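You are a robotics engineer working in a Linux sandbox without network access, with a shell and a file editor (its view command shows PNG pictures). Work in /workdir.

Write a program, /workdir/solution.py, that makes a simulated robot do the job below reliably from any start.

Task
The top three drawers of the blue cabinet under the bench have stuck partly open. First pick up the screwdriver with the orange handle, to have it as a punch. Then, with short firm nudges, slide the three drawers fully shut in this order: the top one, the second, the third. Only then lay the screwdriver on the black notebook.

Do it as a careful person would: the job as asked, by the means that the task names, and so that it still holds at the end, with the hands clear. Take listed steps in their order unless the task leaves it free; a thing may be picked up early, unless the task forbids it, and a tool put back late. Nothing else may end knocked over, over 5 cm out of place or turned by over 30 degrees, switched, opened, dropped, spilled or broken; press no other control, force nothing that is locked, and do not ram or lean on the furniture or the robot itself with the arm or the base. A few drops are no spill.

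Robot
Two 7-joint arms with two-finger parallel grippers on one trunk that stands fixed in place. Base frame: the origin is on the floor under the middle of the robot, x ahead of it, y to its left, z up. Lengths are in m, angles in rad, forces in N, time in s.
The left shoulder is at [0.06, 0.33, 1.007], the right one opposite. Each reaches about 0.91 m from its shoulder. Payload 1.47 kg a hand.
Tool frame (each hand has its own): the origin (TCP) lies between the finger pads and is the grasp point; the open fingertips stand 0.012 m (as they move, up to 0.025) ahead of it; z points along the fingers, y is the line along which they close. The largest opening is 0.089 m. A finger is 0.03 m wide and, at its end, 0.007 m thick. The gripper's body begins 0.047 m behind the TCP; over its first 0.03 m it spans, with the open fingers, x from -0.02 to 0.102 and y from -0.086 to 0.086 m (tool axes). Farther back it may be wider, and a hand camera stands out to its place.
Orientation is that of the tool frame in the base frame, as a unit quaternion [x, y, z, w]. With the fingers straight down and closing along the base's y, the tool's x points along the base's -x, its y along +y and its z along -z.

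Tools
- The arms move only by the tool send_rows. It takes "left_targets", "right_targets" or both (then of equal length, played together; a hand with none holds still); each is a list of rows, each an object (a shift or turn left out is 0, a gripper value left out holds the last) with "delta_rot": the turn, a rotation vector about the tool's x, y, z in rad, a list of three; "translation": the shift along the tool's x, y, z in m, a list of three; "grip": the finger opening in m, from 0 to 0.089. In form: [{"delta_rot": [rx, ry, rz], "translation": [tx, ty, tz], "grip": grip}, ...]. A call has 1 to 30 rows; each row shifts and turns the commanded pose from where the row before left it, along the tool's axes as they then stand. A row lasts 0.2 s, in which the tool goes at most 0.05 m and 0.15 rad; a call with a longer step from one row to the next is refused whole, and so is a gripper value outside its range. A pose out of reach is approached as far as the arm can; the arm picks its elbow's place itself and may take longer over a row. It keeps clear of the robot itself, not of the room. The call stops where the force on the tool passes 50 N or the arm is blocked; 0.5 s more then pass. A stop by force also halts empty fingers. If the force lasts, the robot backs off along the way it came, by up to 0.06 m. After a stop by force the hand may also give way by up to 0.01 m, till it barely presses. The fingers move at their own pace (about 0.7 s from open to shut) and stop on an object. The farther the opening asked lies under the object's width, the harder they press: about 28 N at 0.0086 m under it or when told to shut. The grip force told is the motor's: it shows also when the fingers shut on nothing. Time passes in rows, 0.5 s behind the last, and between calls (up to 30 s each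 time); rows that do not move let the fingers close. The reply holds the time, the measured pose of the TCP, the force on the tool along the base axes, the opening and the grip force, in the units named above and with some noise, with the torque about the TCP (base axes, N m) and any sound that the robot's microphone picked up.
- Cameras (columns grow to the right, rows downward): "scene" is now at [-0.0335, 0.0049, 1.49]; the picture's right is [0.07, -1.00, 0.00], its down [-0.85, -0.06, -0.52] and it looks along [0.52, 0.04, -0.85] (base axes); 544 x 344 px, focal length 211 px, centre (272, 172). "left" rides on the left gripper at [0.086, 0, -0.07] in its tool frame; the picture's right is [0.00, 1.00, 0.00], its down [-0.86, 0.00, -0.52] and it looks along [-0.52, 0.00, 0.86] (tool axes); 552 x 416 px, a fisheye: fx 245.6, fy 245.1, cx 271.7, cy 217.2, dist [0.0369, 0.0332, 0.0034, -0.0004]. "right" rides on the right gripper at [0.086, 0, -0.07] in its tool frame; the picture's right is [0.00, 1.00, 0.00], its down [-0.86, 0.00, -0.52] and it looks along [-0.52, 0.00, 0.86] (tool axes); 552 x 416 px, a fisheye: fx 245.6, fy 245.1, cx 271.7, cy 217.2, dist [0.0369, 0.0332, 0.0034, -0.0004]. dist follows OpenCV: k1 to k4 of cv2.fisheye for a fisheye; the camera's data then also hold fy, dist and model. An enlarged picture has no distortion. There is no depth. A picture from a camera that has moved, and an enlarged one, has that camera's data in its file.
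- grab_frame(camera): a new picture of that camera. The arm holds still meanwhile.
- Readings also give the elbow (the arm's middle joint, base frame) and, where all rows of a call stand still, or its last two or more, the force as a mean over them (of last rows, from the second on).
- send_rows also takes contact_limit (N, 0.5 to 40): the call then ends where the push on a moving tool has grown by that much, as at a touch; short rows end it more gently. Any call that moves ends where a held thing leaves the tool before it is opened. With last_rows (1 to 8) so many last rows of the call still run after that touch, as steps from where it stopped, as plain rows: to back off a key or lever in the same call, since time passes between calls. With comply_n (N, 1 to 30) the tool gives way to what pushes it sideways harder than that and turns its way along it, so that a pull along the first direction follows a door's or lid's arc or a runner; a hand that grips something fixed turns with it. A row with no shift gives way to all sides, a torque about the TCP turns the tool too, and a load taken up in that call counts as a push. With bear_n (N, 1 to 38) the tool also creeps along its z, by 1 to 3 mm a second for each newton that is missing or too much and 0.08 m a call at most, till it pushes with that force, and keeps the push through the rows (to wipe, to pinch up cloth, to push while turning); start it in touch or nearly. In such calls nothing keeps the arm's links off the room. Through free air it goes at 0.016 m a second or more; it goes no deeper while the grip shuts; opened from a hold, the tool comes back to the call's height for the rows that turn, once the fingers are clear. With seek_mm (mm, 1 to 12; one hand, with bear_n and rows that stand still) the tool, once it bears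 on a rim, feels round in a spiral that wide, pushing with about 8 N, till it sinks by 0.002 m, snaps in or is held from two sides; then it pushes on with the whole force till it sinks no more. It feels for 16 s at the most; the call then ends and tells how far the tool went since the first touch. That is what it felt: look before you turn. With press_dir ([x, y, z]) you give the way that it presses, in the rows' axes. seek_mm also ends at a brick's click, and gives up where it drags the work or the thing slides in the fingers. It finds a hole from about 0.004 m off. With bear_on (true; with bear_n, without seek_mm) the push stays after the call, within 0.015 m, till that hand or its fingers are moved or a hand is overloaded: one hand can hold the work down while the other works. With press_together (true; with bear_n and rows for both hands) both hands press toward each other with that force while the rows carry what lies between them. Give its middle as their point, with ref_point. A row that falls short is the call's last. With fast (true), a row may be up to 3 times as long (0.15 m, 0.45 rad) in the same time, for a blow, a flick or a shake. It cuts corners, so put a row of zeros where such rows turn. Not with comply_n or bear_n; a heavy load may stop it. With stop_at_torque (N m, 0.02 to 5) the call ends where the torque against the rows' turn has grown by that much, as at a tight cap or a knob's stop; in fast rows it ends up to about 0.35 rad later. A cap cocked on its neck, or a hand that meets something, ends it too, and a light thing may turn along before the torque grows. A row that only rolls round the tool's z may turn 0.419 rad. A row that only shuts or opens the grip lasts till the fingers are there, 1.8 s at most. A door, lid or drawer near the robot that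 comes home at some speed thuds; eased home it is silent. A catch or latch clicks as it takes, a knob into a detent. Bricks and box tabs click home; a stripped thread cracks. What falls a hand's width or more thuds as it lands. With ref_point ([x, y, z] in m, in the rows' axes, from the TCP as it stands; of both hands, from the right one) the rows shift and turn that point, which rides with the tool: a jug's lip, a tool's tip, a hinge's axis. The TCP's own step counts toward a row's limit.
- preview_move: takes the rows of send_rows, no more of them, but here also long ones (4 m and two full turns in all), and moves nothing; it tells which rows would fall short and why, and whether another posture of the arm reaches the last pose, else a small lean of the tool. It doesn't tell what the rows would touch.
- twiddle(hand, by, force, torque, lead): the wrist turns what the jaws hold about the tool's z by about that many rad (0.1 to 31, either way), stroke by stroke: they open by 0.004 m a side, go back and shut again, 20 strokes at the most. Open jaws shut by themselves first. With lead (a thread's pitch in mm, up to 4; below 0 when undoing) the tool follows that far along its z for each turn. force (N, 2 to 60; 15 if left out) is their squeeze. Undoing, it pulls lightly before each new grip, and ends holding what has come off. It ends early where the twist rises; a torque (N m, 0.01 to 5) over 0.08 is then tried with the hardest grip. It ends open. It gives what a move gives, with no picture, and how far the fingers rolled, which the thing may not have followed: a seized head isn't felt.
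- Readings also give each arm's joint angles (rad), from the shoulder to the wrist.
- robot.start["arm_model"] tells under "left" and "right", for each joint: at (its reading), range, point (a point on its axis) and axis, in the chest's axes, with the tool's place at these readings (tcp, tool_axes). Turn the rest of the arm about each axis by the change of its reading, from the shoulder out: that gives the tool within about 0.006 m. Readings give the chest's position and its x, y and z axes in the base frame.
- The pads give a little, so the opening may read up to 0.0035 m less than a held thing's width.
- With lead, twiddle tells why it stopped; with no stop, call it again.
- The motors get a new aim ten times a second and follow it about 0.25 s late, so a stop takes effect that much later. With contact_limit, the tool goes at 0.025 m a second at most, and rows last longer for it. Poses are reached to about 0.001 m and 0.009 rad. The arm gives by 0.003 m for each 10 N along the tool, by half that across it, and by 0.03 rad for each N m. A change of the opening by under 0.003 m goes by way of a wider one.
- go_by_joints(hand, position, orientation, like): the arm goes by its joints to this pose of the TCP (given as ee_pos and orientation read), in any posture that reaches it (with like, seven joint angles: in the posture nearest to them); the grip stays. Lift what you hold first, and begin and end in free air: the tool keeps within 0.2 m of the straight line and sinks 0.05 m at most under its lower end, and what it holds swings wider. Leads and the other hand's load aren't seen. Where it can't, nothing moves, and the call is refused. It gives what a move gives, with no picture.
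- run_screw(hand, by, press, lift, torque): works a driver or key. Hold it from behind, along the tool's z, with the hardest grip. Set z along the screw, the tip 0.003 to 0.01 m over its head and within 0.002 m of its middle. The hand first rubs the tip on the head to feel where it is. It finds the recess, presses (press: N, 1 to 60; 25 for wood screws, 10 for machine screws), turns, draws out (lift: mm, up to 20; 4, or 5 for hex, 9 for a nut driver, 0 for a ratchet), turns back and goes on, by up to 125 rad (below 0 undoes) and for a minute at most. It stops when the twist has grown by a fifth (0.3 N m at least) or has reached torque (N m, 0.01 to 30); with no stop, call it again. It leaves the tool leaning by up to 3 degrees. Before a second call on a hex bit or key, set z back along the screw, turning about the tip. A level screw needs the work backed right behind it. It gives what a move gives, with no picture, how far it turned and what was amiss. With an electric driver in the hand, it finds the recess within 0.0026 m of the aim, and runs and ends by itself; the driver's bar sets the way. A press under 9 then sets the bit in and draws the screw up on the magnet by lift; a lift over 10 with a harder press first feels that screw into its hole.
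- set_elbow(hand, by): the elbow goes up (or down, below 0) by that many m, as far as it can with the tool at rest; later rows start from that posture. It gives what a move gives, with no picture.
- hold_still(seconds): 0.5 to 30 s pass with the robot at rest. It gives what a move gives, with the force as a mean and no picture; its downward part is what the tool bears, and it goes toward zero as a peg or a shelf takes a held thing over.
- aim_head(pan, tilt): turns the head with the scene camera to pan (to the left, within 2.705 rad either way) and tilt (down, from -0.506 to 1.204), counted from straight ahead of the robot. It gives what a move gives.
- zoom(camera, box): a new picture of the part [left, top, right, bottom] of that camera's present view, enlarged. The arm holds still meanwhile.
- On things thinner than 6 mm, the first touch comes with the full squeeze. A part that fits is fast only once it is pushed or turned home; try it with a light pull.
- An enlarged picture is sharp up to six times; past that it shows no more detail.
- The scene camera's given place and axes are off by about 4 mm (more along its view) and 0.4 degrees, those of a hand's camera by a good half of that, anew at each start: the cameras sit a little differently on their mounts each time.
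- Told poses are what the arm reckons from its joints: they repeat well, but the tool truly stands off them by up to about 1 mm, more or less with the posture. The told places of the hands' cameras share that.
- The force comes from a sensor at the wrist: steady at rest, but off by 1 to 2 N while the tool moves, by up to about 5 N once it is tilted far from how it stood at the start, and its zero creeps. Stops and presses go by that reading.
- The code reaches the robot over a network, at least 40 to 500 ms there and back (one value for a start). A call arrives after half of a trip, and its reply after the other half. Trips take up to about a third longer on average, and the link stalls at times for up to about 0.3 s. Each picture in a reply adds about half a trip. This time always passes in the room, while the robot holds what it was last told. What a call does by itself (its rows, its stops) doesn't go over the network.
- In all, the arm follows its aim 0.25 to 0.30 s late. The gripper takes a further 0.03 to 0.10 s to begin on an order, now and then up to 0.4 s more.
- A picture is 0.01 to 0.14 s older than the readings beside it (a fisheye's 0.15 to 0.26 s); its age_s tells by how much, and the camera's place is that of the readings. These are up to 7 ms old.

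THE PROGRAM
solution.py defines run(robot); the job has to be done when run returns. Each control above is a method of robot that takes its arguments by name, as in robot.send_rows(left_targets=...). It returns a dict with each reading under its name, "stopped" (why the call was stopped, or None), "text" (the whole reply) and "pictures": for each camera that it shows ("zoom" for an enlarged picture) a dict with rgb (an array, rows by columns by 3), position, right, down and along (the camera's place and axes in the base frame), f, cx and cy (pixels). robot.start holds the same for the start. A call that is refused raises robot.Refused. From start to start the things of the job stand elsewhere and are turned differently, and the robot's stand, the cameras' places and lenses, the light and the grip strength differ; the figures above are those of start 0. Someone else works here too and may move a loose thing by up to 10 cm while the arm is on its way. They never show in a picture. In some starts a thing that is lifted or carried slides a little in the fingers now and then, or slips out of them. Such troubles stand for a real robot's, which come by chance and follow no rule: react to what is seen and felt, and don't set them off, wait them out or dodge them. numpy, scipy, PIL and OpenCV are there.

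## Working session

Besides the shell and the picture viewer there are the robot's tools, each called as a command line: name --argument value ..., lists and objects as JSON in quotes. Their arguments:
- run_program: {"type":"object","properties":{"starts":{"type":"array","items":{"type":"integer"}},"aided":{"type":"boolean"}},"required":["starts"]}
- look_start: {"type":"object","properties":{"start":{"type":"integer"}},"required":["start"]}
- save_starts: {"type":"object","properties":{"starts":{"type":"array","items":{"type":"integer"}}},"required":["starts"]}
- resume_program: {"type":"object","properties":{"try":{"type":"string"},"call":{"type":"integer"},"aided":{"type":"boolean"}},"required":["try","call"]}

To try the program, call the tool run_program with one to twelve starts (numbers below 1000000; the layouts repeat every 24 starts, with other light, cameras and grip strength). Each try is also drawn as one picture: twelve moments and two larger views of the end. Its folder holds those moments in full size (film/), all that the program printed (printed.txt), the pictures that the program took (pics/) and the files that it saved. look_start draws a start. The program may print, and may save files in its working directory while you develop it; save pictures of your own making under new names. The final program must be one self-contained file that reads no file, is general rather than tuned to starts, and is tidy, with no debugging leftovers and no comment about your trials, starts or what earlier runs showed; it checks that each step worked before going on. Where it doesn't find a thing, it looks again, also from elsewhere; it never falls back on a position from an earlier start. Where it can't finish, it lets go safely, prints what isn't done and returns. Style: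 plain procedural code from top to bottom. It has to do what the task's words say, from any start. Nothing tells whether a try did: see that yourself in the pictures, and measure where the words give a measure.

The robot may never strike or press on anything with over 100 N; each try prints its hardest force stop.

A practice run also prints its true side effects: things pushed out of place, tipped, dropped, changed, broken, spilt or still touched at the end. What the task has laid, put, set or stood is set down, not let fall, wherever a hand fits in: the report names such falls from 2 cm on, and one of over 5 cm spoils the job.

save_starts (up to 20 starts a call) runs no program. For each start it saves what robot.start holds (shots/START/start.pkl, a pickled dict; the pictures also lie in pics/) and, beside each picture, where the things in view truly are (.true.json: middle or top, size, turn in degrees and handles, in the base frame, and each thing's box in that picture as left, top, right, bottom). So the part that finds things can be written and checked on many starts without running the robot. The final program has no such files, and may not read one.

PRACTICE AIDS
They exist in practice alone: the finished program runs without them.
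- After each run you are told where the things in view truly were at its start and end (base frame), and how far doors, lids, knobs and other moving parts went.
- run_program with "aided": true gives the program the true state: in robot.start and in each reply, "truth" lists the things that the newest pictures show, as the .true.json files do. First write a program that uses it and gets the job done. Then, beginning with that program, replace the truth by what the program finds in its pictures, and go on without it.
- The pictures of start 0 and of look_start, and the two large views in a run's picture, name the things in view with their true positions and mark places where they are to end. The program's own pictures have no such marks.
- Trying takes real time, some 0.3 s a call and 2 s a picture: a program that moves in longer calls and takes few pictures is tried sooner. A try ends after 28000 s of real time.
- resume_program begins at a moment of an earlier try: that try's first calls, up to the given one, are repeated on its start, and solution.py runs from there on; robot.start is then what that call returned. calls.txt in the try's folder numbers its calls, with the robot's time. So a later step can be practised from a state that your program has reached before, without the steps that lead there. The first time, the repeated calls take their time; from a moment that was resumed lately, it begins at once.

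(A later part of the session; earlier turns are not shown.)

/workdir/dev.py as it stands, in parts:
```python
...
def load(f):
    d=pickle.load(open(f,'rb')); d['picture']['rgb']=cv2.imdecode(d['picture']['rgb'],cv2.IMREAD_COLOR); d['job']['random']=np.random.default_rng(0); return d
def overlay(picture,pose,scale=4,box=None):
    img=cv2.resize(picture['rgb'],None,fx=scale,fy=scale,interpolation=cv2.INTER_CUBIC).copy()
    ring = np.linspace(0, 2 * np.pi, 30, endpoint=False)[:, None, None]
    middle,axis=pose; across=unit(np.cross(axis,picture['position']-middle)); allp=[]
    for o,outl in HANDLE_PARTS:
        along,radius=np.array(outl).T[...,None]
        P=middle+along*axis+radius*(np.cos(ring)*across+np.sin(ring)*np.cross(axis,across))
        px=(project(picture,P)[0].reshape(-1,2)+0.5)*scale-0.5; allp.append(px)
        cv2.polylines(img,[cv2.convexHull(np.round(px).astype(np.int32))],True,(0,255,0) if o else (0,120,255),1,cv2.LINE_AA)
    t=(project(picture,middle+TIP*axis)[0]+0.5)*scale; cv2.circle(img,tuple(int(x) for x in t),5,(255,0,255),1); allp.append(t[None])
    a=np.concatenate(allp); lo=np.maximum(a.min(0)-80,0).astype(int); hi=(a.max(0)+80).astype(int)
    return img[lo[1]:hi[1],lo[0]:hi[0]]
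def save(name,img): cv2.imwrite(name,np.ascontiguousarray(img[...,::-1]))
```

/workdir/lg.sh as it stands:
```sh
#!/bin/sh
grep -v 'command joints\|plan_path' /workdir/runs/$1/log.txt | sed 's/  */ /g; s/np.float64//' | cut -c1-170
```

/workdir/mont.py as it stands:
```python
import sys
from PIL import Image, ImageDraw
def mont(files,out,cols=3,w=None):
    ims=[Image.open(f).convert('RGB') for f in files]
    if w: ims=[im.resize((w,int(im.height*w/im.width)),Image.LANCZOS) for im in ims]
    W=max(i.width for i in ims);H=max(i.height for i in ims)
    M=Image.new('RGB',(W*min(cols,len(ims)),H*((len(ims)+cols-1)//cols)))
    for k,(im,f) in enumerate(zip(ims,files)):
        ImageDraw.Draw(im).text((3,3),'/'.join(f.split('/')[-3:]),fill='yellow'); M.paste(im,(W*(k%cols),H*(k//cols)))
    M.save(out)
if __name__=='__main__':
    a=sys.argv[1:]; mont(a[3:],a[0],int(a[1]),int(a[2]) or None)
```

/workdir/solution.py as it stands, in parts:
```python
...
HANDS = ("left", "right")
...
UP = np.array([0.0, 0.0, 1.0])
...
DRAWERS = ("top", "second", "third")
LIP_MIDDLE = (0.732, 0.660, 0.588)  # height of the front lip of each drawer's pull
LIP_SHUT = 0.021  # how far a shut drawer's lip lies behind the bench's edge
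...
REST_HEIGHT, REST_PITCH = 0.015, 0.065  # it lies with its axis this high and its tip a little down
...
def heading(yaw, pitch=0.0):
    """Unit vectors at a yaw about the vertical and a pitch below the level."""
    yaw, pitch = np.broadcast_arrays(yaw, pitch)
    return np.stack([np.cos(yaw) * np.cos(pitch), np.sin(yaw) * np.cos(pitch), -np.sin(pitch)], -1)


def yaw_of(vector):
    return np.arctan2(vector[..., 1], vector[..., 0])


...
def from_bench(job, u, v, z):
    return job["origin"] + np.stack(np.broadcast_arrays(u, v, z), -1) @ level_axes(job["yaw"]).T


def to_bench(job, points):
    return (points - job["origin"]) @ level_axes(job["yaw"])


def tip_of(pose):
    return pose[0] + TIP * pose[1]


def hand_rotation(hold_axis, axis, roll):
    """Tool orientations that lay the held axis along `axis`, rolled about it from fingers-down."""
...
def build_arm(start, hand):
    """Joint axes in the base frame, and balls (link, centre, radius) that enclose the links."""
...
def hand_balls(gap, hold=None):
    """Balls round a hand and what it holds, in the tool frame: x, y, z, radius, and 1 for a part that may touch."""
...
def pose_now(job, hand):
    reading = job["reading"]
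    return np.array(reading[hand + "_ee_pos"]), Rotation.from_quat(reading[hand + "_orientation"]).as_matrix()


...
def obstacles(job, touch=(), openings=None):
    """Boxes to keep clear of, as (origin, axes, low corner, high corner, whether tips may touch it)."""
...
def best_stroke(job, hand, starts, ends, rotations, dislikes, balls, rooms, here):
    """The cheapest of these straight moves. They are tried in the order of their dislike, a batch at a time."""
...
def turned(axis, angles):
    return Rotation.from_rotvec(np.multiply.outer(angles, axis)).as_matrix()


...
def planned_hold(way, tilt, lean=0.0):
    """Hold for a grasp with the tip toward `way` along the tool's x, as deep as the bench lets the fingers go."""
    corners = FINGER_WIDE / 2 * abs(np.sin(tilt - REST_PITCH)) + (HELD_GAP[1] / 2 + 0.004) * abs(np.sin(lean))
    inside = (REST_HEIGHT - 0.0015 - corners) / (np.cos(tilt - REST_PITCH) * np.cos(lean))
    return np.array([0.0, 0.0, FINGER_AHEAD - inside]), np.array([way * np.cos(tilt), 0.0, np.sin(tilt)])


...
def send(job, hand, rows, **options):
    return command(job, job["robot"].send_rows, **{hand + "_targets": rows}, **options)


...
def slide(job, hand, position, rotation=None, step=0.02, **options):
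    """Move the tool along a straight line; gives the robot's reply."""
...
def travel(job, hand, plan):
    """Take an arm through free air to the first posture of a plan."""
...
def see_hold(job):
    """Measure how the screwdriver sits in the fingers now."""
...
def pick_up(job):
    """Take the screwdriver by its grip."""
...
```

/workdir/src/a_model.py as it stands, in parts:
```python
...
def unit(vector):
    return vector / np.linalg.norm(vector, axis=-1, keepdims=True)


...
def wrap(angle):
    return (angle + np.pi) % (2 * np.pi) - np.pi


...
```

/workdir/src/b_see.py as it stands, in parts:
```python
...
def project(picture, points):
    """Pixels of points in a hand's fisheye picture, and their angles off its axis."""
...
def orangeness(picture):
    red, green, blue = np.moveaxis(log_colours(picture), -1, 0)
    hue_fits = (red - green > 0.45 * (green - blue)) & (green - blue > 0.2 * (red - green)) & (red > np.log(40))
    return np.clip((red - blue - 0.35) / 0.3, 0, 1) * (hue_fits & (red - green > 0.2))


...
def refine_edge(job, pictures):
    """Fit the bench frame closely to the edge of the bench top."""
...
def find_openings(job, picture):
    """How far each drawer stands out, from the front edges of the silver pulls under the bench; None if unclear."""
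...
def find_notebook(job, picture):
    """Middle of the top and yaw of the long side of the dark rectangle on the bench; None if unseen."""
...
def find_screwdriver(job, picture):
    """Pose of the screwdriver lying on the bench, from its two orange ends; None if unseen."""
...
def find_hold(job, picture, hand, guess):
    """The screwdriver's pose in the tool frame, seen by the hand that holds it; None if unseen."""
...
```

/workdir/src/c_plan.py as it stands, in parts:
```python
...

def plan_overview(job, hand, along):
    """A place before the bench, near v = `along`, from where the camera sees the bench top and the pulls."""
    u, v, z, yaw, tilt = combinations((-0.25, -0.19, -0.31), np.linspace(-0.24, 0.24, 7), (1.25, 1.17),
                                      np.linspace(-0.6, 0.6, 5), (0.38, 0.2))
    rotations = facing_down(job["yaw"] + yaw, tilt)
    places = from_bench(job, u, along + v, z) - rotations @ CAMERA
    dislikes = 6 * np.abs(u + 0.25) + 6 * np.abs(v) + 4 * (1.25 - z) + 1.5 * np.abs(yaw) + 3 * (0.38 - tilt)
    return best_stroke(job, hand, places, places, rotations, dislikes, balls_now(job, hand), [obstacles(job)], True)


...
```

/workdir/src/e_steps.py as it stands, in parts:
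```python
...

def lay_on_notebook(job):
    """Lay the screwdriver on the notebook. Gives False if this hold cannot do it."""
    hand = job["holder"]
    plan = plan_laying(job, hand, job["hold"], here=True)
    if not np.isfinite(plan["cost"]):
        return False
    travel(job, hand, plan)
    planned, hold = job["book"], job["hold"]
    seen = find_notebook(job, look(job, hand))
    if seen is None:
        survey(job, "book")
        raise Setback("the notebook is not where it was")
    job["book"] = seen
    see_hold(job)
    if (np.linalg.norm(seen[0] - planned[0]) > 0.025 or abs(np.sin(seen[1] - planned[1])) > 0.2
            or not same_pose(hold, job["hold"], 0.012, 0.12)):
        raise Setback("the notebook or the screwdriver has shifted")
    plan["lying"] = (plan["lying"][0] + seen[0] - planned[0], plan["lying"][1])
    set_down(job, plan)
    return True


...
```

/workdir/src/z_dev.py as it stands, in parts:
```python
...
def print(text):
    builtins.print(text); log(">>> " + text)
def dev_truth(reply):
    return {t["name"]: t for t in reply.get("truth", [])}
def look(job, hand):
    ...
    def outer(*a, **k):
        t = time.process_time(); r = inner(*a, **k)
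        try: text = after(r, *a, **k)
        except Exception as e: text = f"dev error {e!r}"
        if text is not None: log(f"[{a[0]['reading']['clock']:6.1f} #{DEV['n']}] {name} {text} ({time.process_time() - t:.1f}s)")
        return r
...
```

View /workdir/m.png

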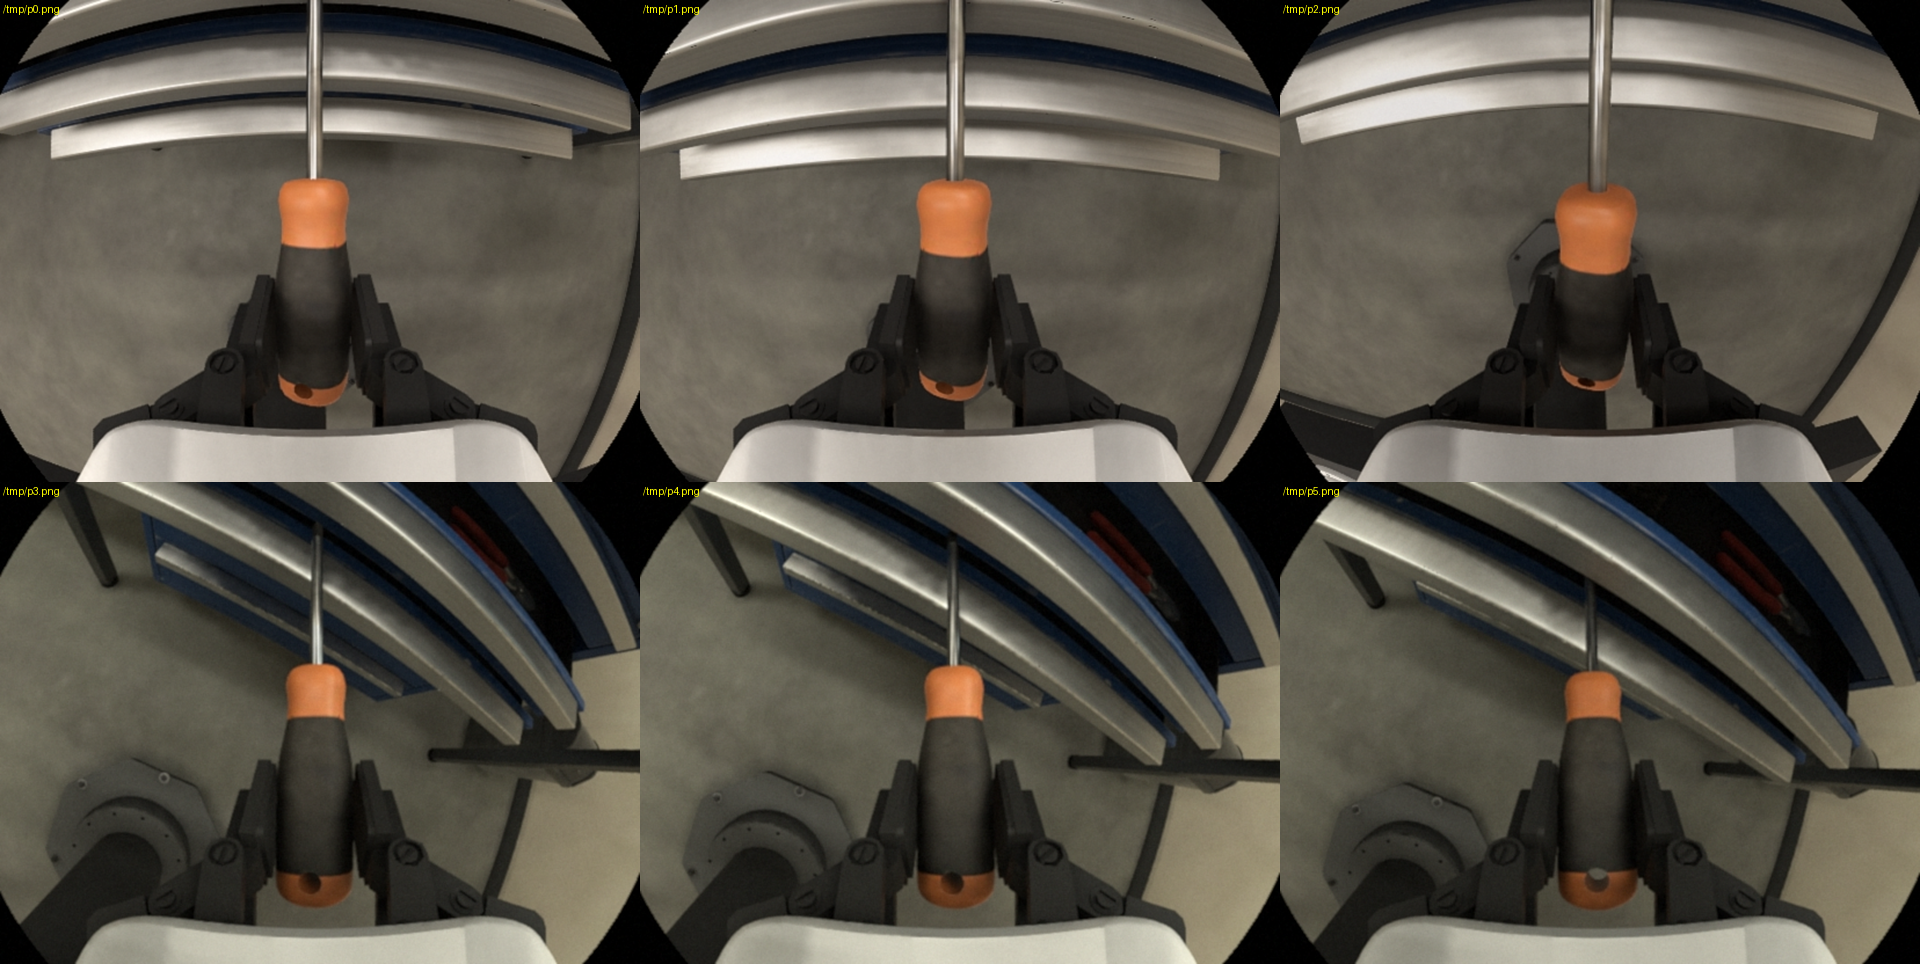

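```bash
cd /workdir; cat > exp.py <<'E'

def run(robot):
    job = {"robot": robot, "reading": robot.start, "arms": {hand: build_arm(robot.start, hand) for hand in HANDS},
           "random": np.random.default_rng(0), "hand": None, "centred": False,
           "openings": np.array([.08,.1,.12]), "shut": np.zeros(len(DRAWERS), bool),
           "book": None, "lying": None, "holder": None, "hold": None}
    T=dev_truth(robot.start); top=T['top drawer cabinet drawer']; n=-np.array(top['axis']); job['yaw']=yaw_of(n)
    job['origin']=(np.array(top['handles'][0])+n*(0.08-0.023))*[1,1,0]; print(f"handle {top['handles']}")
    sd=T['cross screwdriver']; job['lying']=(np.array([*sd['handles'][0][:2],0.915]),heading(np.radians(sd['yaw']),REST_PITCH))
    job['book']=(np.array([*T['notebook']['centre'][:2],0.913]),np.radians(T['notebook']['yaw']+90))
    globals()['choose_grasp']=lambda job:('right',1,REST_PITCH+0.26)
    pick_up(job); hand='right'; hold=job['hold']=planned_hold(1,REST_PITCH+0.26)
    inward=heading(job['yaw'])
    best=None
    for roll in (-np.pi/2,np.pi/2):
        v=np.linspace(-.2,.2,9); R=np.tile(turned(inward,roll)@hand_rotation(hold[1],inward,0.0),(9,1,1))
        ends=from_bench(job,LIP_SHUT,v,LIP_MIDDLE[0])-R@tip_of(hold); balls=hand_balls(0.034,hold); balls[:-2,4]=0
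        rooms=[obstacles(job,('cabinet','top'),np.array([o,.1,.12])) for o in (.08,.04,0)]
        p=best_stroke(job,hand,ends-0.1*inward,ends,R,np.abs(v),balls,rooms,True)
        if best is None or p['cost']<best['cost']: best=p
    plan=best; travel(job,hand,plan); R=plan['rotation']; look(job,hand)
    def tip(): p,Rn=pose_now(job,hand); return to_bench(job,p+Rn@tip_of(hold))
    for k in range(10):
        r=slide(job,hand,plan['start']+(k+1)*0.009*inward,R); r=send(job,hand,[{},{},{}])
        print(f"push {tip()} {r['right_mean force']} {[x['now'] for x in r['truth'] if 'drawer' in x['name']][:1]}")
    see_hold(job); job['hold']=hold
    for dz in np.arange(24,-22,-3)/1000:
        slide(job,hand,plan['end']-0.008*inward,R); slide(job,hand,plan['end']-0.008*inward+dz*UP,R)
        r=slide(job,hand,plan['end']+0.012*inward+dz*UP,R,step=0.0012,contact_limit=3)
        print(f"probe {dz*1000:.0f} {tip()*1000} {bool(r['stopped'])} {r['right_contact_force']}")
        slide(job,hand,plan['end']-0.008*inward+dz*UP,R)
    see_hold(job)
E
cat src/[a-e]_*.py src/z_dev.py exp.py > solution.py
```

```text
(no output)
```

run_program --starts '[14]' --aided true

```text
start 14: the program ran to its end; ended at 163 s after 104 calls; force stops 0; side effects: screwdriver is still touched; picture: runs/013_start14/film.png
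truly, at the start (base frame, m): cross screwdriver middle [0.654, -0.251, 0.915], turned 31.0 degrees; top drawer cabinet drawer middle [0.693, -0.1, 0.706], slid to 0.08 (shut 0.0, open 0.375); second drawer cabinet drawer middle [0.673, -0.1, 0.634], slid to 0.1 (shut 0.0, open 0.375); third drawer cabinet drawer middle [0.653, -0.1, 0.562], slid to 0.12 (shut 0.0, open 0.375); notebook middle [0.697, 0.385, 0.906], turned 134.0 degrees
truly, at the end (base frame, m): cross screwdriver middle [0.49, -0.103, 0.712], turned -4.0 degrees; top drawer cabinet drawer middle [0.773, -0.1, 0.706], slid to 0.0 (shut 0.0, open 0.375); second drawer cabinet drawer middle [0.673, -0.1, 0.634], slid to 0.1 (shut 0.0, open 0.375); third drawer cabinet drawer middle [0.653, -0.1, 0.562], slid to 0.12 (shut 0.0, open 0.375); notebook middle [0.697, 0.385, 0.906], turned 134.0 degrees; paint brush middle [0.655, 0.02, 0.63], turned -90.0 degrees; magnifying glass middle [0.758, -0.056, 0.703], turned -91.0 degrees; marker pen middle [0.748, -0.256, 0.702], turned -70.0 degrees; spanner middle [0.785, 0.0, 0.625], turned -85.0 degrees; hex key middle [0.746, 0.144, 0.696], turned -80.0 degrees; fourth drawer cabinet drawer middle [0.773, -0.1, 0.49], slid to 0.0 (shut 0.0, open 0.375)
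truly, parts that move: top drawer cabinet drawer slides from 0 (shut) to 375 (open) mm: 80 at the start, 0 to 80 on the way, 0 at the end; second drawer cabinet drawer slides from 0 (shut) to 375 (open) mm: 100 at the start, 100 to 100 on the way, 100 at the end; third drawer cabinet drawer slides from 0 (shut) to 375 (open) mm: 120 at the start, 120 to 120 on the way, 120 at the end; bath start button slides from 0 (shut) to 4 (open) mm: -0 at the start, -0 to -0 on the way, -0 at the end; extractor switch turns from 0 (shut) to 90 (open) degrees: 0 at the start, 0 to 0 on the way, 0 at the end; bath timer dial turns from 0 (shut) to 90 (open) degrees: 0 at the start, 0 to 0 on the way, 0 at the end; gauge plunger slides from 0 (shut) to 25 (open) mm: -0 at the start, -0 to -0 on the way, -0 at the end; parts scale tare button slides from 0 (shut) to 2 (open) mm: -0 at the start, -0 to -0 on the way, -0 at the end
handle [[0.523, -0.1, 0.732]]
push [-0.07   0.001  0.732] [-0.12, -0.25, -1.1] [0.08]
push [-0.061 -0.001  0.731] [-0.41, -0.35, -1.11] [0.08]
push [-0.054  0.001  0.732] [-3.52, -0.67, -0.34] [0.0761]
push [-0.041 -0.001  0.733] [-0.78, -0.06, -1.06] [0.0637]
push [-0.035 -0.001  0.732] [-3.47, -0.8, -0.29] [0.057]
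push [-0.025  0.     0.731] [-2.87, -0.61, -0.63] [0.0468]
push [-0.016  0.001  0.733] [-2.84, -0.38, -1.26] [0.038]
push [-0.007 -0.001  0.733] [-1.92, 0.49, -0.75] [0.0292]
push [ 0.001 -0.     0.732] [-2.77, -0.25, -0.17] [0.021]
push [0.012 0.    0.732] [-0.01, -0.28, -0.87] [0.0]
probe 24 [ 33.417  -0.453 755.716] False [-0.1, -0.2, -0.9]
probe 21 [ 33.195  -0.389 751.836] False [0.3, -0.2, -0.8]
probe 18 [ 33.377   0.177 751.1  ] False [0.5, 0.0, 0.4]
probe 15 [ 22.279   0.811 746.339] True [-0.7, 0.0, -1.2]
probe 12 [ 22.36    0.938 743.838] True [-0.7, 0.0, -1.5]
probe 9 [ 22.437   0.33  741.384] True [-0.7, -0.3, -0.8]
probe 6 [ 22.123   0.721 737.157] True [-0.6, 0.2, -0.9]
probe 3 [ 22.438   0.532 734.846] True [-0.5, -0.2, -0.8]
probe 0 [ 22.239  -0.369 731.776] True [-0.2, 0.0, -0.5]
probe -3 [ 22.3     0.585 728.776] True [-0.3, 0.3, -1.0]
probe -6 [ 22.298   0.284 727.085] True [-0.4, -0.2, -0.8]
probe -9 [ 33.017  -0.442 721.305] False [0.2, -0.5, -2.4]
probe -12 [ 33.353  -0.094 720.43 ] False [0.1, -0.1, -0.9]
probe -15 [ 32.86    1.439 717.29 ] False [0.0, -0.3, -0.8]
probe -18 [ 32.7    -0.516 714.437] False [-0.3, -0.2, -0.9]
probe -21 [ 33.12    1.458 710.7  ] False [-0.2, 0.0, -0.6]
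```

```bash
cd /workdir; cat > t_data.py <<'E'
from dev import *
pat=sys.argv[1]; what=sys.argv[2]
for f in sorted(sum((glob.glob(f'runs/{p}/look*') for p in pat.split(',')),[])):
    d=load(f); job,pic,T,who=d['job'],d['picture'],d['truth'],d['who']; name=f[5:].replace('_start','/').replace('look_','')[:-4]
    sd=T.get('cross screwdriver')
    if what=='sd' and not job['holder'] and who!='see_hold':
        r=find_screwdriver(job,pic)
        if r is None: print(name,'None',sd and sd['handles'])
        elif sd:
            e=(r[0]-sd['handles'][0])*1000; a=np.degrees(wrap(yaw_of(r[1])-np.radians(sd['yaw'])))
            if len(sys.argv)>3 or np.abs(e).max()>(8 if who=='overview' else 3.5) or abs(a)>(5 if who=='overview' else 2): print(name,e,round(a,1))
        else: print(name,'FALSE',r)
    if what=='open' and who=='overview':
        refine_edge(job,[pic]); r=find_openings(job,pic); t=np.array([T[k+' drawer cabinet drawer']['now'] if k+' drawer cabinet drawer' in T else np.nan for k in DRAWERS])
        if r is None or not np.nanmax(np.abs(r-t))<0.005 or len(sys.argv)>3: print(name,r,t,to_bench(job,pic['position']))
    if what=='book' and who in('overview','lay_on_notebook'):
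        r=find_notebook(job,pic); t=T.get('notebook')
        if r is None: print(name,'None')
        elif t:
            e=(r[0]-t['centre'])[:2]*1000; a=(np.degrees(r[1])-t['yaw'])%180-90
            if len(sys.argv)>3 or np.abs(e).max()>(18 if who=='overview' else 6) or abs(a)>4: print(name,e,round(a,1))
        else: print(name,'FALSE',r)
    if what=='hold' and who=='see_hold' and sd:
        p,R=pose_now(job,d['hand']); g,c=np.array(sd['handles'][0]),np.array(sd['centre']); a=unit(c-g)@R; m=(g-p)@R
        way=np.sign(job['hold'][1][0]); pt=np.arctan2(a[2],way*a[0])+REST_PITCH
        r=find_hold(job,pic,d['hand'],job['hold'])
        if r is None: print(name,'None',m*1000,np.degrees(pt).round())
        else:
            ta=np.array([way*np.cos(pt),0,np.sin(pt)]); e=tip_of(r)-tip_of((m,ta))
            print(name,int(way),f'pitch {np.degrees(pt):.0f} err {np.degrees(np.arctan2(r[1][2],way*r[1][0])-pt):.1f}',((r[0]-m)*1000).round(1),f'tip along {e@ta*1000:.1f} across {e@np.cross(ta,[0,way,0])*1000:.1f}')
E
python3 t_data.py '012*' sd; python3 t_data.py '012*' open;  python3 t_data.py '012*' book; ./lg.sh 012_start7 | head -60 | cut -c1-140
```

```text
012/19/001_overview None [[0.614, -0.17, 0.915]]
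012/19/002_overview None [[0.614, -0.17, 0.915]]
012/19/003_overview None [[0.614, -0.17, 0.915]]
012/19/004_overview None [[0.614, -0.17, 0.915]]
012/19/005_overview None [[0.614, -0.17, 0.915]]
012/19/006_overview [-1.079  3.856  0.   ] -6.0
012/19/007_overview None [[0.614, -0.17, 0.915]]
012/2/004_overview None [[0.711, -0.085, 0.915]]
012/2/006_pick_up [-3.95  -2.688  0.   ] 0.2
012/2/007_pick_up [-3.535 -0.74   0.   ] -0.6
012/3/001_overview None [[0.802, -0.019, 0.915]]
012/3/019_overview None [[0.259, 0.205, 0.022]]
012/3/020_overview None [[0.259, 0.205, 0.022]]
012/3/021_overview None [[0.26, 0.205, 0.022]]
012/3/022_overview None [[0.26, 0.206, 0.022]]
012/3/023_overview None [[0.26, 0.206, 0.022]]
012/3/024_overview None [[0.26, 0.206, 0.022]]
012/3/025_overview None [[0.261, 0.206, 0.022]]
012/0/018_overview [0.01  0.001 0.001] [ 0. -0. -0.] [-0.25   0.052  1.25 ]
012/0/022_overview [ 0.008 -0.002 -0.001] [ 0. -0. -0.] [-0.249  0.051  1.249]
012/14/036_overview [0.001 0.036 0.06 ] [-0.     0.084  0.12 ] [-0.25   0.051  1.249]
012/19/002_overview [0.032 0.05  0.076] [0.08 0.1  0.12] [-0.25   0.299  1.251]
012/19/004_overview [0.032 0.05  0.076] [0.08 0.1  0.12] [-0.25   0.149  1.25 ]
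012/19/006_overview [0.031 0.045 0.073] [0.08 0.1  0.12] [-0.248  0.339  1.172]
012/19/007_overview [0.033 0.059 0.084] [0.08 0.1  0.12] [-0.191 -0.351  1.25 ]
012/2/001_overview [0.033 0.05  0.076] [0.08 0.1  0.12] [-0.249  0.051  1.25 ]
012/3/002_overview [0.048 0.043 0.071] [0.08 0.1  0.12] [-0.252  0.219  1.169]
012/3/020_overview [0.04  0.037 0.07 ] [0.043 0.1   0.12 ] [-0.25   0.22   1.169]
012/3/025_overview [0.04  0.095 0.115] [0.043 0.1   0.12 ] [-0.253 -0.347  1.25 ]
012/3/025_overview [-17.352 -22.049] 0.2
[ 6.3 #0] travel left cost 0.33 at [-0.125 0.878 1.22 ] q [-1.048 -0.2 -0. 1.513 -0. 1.828 1.293] (0.0s)
[ 15.1 #0] travel right cost 0.42 at [-0.144 0.05 1.217] q [ 0.831 -0.872 0.111 2.081 -0.214 1.689 -2.284] (0.0s)
[ 15.1 #1] find_openings [0.078 0.097 0.117] eye [-0.252 0.051 1.249] origin [ 0.381 -0.218 0. ] yaw 0.54 (0.0s)
[ 15.1 #1] find_notebook [0.17 0.378 0.913] 96 err [-6.037 0.784] 0.0 (1.1s)
[ 15.1 #1] centre_cabinet True origin [ 0.381 -0.206 0. ] (0.0s)
[ 15.1 #1] find_screwdriver [0.152 0.11 0.915] 151 err [2.328 4.987 0. ] 3.4 (0.3s)
[ 15.1 #1] choose_grasp ('right', 1, (0.3267993877991494)) (6.7s)
[ 27.1 #1] travel right cost 0.29 at [0.166 0.102 1.018] q [ 0.316 0.355 0.042 1.421 0.182 1.541 -2.308] (0.0s)
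[ 27.1 #2] find_screwdriver [0.151 0.107 0.915] 148 err [0.89 1.981 0. ] 0.1 (0.2s)
[ 30.9 #2] command right [0.156 0.104 0.95 ] F [0.0, 0.3, 0.9] gap 0.0601 stopped in row 3 ( (0.0s)
[ 30.9 #3] find_screwdriver [0.165 0.059 0.915] 148 err [0.485 1.411 0. ] 0.2 (0.2s)
>>> Trying again: the fingers did not come down round the handle.
[ 34.9 #3] travel right cost 0.12 at [-0.144 0.05 1.217] q [ 0.857 -0.839 0.11 2.067 -0.222 1.676 -2.26 ] (0.0s)
[ 34.9 #4] find_openings [0.078 0.097 0.118] eye [-0.249 0.047 1.249] origin [ 0.38 -0.206 0. ] yaw -0.02 (0.0s)
[ 34.9 #4] find_notebook [0.169 0.366 0.913] 96 err [-4.506 -0.642] -0.2 (1.1s)
[ 34.9 #4] find_screwdriver [0.167 0.061 0.915] 151 err [2.065 1.755 0. ] 3.5 (0.3s)
[ 34.9 #4] choose_grasp ('right', 1, (0.3267993877991494)) (6.7s)
[ 46.3 #4] travel right cost 0.29 at [0.181 0.053 1.018] q [ 0.228 0.352 0.038 1.421 0.167 1.56 -2.397] (0.0s)
[ 46.3 #5] find_screwdriver [0.166 0.06 0.915] 149 err [0.919 0.93 0. ] 0.9 (0.2s)
[ 50.6 #5] command right [0.169 0.059 0.929] F [0.2, 0.5, 0.0] gap 0.0601 (0.0s)
[ 50.6 #6] find_screwdriver [0.166 0.06 0.915] 149 err [1.494 0.94 0. ] 0.6 (0.2s)
[ 52.5 #7] find_hold mid [ 0.139 0. 14.818] pitch 19.7 true mid [ 1.437 0.092 14.494] pitch 19.0 y 0.00 0.08 0.1 0.12 (0.1s)
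[ 54.6 #8] find_hold mid [ 0.238 0. 14.695] pitch 19.9 true mid [ 1.591 -0.445 13.695] pitch 18.9 y 0.00 0.08 0.1 0.12 (0.2s)
[ 54.6 #8] plan_nudges 0 cost 1.45 axis [ 0.766 0.166 -0.621] fingers [ 0.26 -0.852 -0.454] hinge load -0.00 (0.2s)
[ 61.5 #8] travel right cost 1.45 at [-0.2 -0.014 0.837] q [ 1.254 0.081 0.134 2.632 -0.431 1.49 0.795] (0.4s)
[ 61.5 #9] find_hold mid [ 1.572 0. 14.551] pitch 20.6 true mid [ 1.301 -0.027 13.681] pitch 18.9 y -0.00 0.08 0.1 0.12 (0.1s)
[ 64.3 #10] find_hold mid [ 1.266 -0. 14.624] pitch 18.2 true mid [ 1.055 -0.581 13.204] pitch 16.9 y -0.03 0.0588 0.1 0.12 (0.1s)
[ 67.1 #11] find_hold None (0.1s)
[ 68.4 #12] find_hold None (0.1s)
[ 75.7 #12] travel right cost 0.24 at [-0.144 0.05 1.217] q [ 1.62 -0.847 -0.181 2.023 -0.543 1.879 -1.833] (0.0s)
[ 75.7 #13] find_openings [0.037 0.097 0.118] eye [-0.249 0.05 1.25 ] origin [ 0.38 -0.206 0. ] yaw 0.06 (0.0s)
[ 75.7 #13] find_notebook [0.168 0.363 0.913] 95 err [-6.251 -3.648] -0.7 (1.0s)
>>> Trying again: the handle is not to be made out in the fingers.
[ 75.7 #13] plan_nudges 0 cost 1.39 axis [ 0.766 0.166 -0.621] fingers [ 0.239 -0.866 -0.44 ] hinge load 0.00 (0.2s)
[ 81.6 #13] travel right cost 1.39 at [-0.159 -0.014 0.837] q [ 1.913 0.155 -0.649 2.594 -0.463 1.441 0.667] (0.0s)
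[ 81.6 #14] find_hold mid [ 1.03 -0. 13.877] pitch 17.2 true mid [ 0.954 0.267 13.245] pitch 15.2 y -0.04 0.0387 0.1 0.12 (0.1s)
[ 84.4 #15] find_hold None (0.1s)
[ 85.7 #16] find_hold None (0.1s)
[ 92.7 #16] travel right cost 0.23 at [-0.144 0.05 1.217] q [ 1.62 -0.848 -0.18 2.024 -0.542 1.88 -1.833] (0.0s)
[ 92.7 #17] find_openings [0.026 0.098 0.118] eye [-0.249 0.05 1.249] origin [ 0.38 -0.206 0. ] yaw -0.02 (0.0s)
[ 92.7 #17] find_notebook [0.168 0.362 0.913] 96 err [-5.629 -5.219] 0.1 (1.0s)
>>> Trying again: the handle is not to be made out in the fingers.
[ 92.7 #17] plan_nudges 0 cost 1.19 axis [ 0.927 0.241 -0.287] fingers [ 0.273 -0.661 -0.699] hinge load -0.00 (0.2s)
[ 100.3 #17] travel right cost 1.19 at [-0.174 0.031 0.787] q [ 1.237 0.056 0.042 2.683 -0.525 1.132 1.177] (0.3s)
[ 100.3 #18] find_hold mid [ 0.518 -0. 14.892] pitch 16.0 true mid [ 0.733 0.114 13.292] pitch 14.5 y -0.02 0.0284 0.1 0.12 (0.1s)
[ 102.2 #18] command right [-0.138 0.03 0.785] F [0.0, 0.1, -0.6] gap 0.0332 heard: click (0.0s)
[ 107.0 #18] command right [-0.127 0.029 0.786] F [-1.0, 0.0, -0.5] gap 0.0332 stopped in row 12 (0.0s)
[ 108.2 #18] plan_nudges 1 cost 1.77 axis [ 0.766 0.643 -0. ] fingers [ 0.211 0.177 -0.961] hinge load -0.00 (0.2s)
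[ 131.0 #18] travel right cost 1.77 at [-0.219 -0.345 0.674] q [ 1.012 -0.412 -2.508 2.895 -0.208 0.081 -2.005] (6.0s)
[ 131.0 #19] find_hold mid [ 0.691 -0. 14.917] pitch 14.2 true mid [ 1.033 0.127 13.099] pitch 13.7 y -0.02 -0.0 0.1 0.12 (0.1s)
[ 133.8 #20] find_hold mid [-0.082 -0. 14.875] pitch 12.9 true mid [ 0.36 0.213 13.757] pitch 11.9 y -0.03 -0.0 0.0828 0.12 (0.1s)
[ 136.6 #21] find_hold mid [-0.439 -0. 14.807] pitch 13.8 true mid [ 0.059 0.695 13.24 ] pitch 12.8 y -0.05 -0.0 0.0582 0.12 (0.1s)
[ 139.8 #22] find_hold None (0.1s)
[ 141.2 #23] find_hold None (0.2s)
[ 155.2 #23] travel right cost 0.25 at [-0.144 0.05 1.217] q [ 1.62 -0.847 -0.181 2.023 -0.542 1.88 -1.832] (1.2s)
[ 155.2 #24] find_openings [0.001 0.037 0.117] eye [-0.248 0.051 1.25 ] origin [ 0.379 -0.206 0. ] yaw 0.11 (0.0s)
[ 155.2 #24] find_notebook [0.168 0.364 0.913] 95 err [-7.196 -2.622] -1.3 (1.1s)
>>> Trying again: the handle is not to be made out in the fingers.
[ 155.2 #24] plan_nudges 1 cost 1.45 axis [ 0.766 0.643 -0. ] fingers [ 0.183 0.154 -0.971] hinge load -0.00 (0.2s)
[ 172.6 #24] travel right cost 1.45 at [-0.157 -0.344 0.674] q [-1.413 0.359 0.46 2.779 0.916 0.105 -2.592] (1.2s)
```

```bash
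cd /workdir; cat > t_or.py <<'E'
from dev import *
import os
k=0
for a in sys.argv[1:]:
    r,s,n=a.split('/'); d=load(glob.glob(f'runs/{r}_start{s}/look_{int(n):03d}*')[0]); pic=d['picture']; sd=d['truth']['cross screwdriver']
    g,c=np.array(sd['handles'][0]),np.array(sd['centre']); P=project(pic,g+np.outer([-0.05,0.06],unit(c-g)))[0]; m=P.mean(0); h=max(np.ptp(P,axis=0).max()*0.75,25)
    M=np.array([[200/h,0,200-m[0]*200/h],[0,200/h,200-m[1]*200/h]])
    o=(orangeness(pic)*255).astype(np.uint8)[...,None].repeat(3,-1)
    save(f'/tmp/q{k:02d}.png',np.vstack([cv2.warpAffine(x,M,(400,400),flags=cv2.INTER_CUBIC) for x in (pic['rgb'],o)])); k+=1
os.system(f"python3 mont.py m.png {min(k,6)} 320 "+' '.join(f'/tmp/q{i:02d}.png' for i in range(k)))
E
python3 t_or.py 012/19/1 012/19/3 012/2/4 012/3/1 012/7/11 012/7/22
```

```text
(no output)
```

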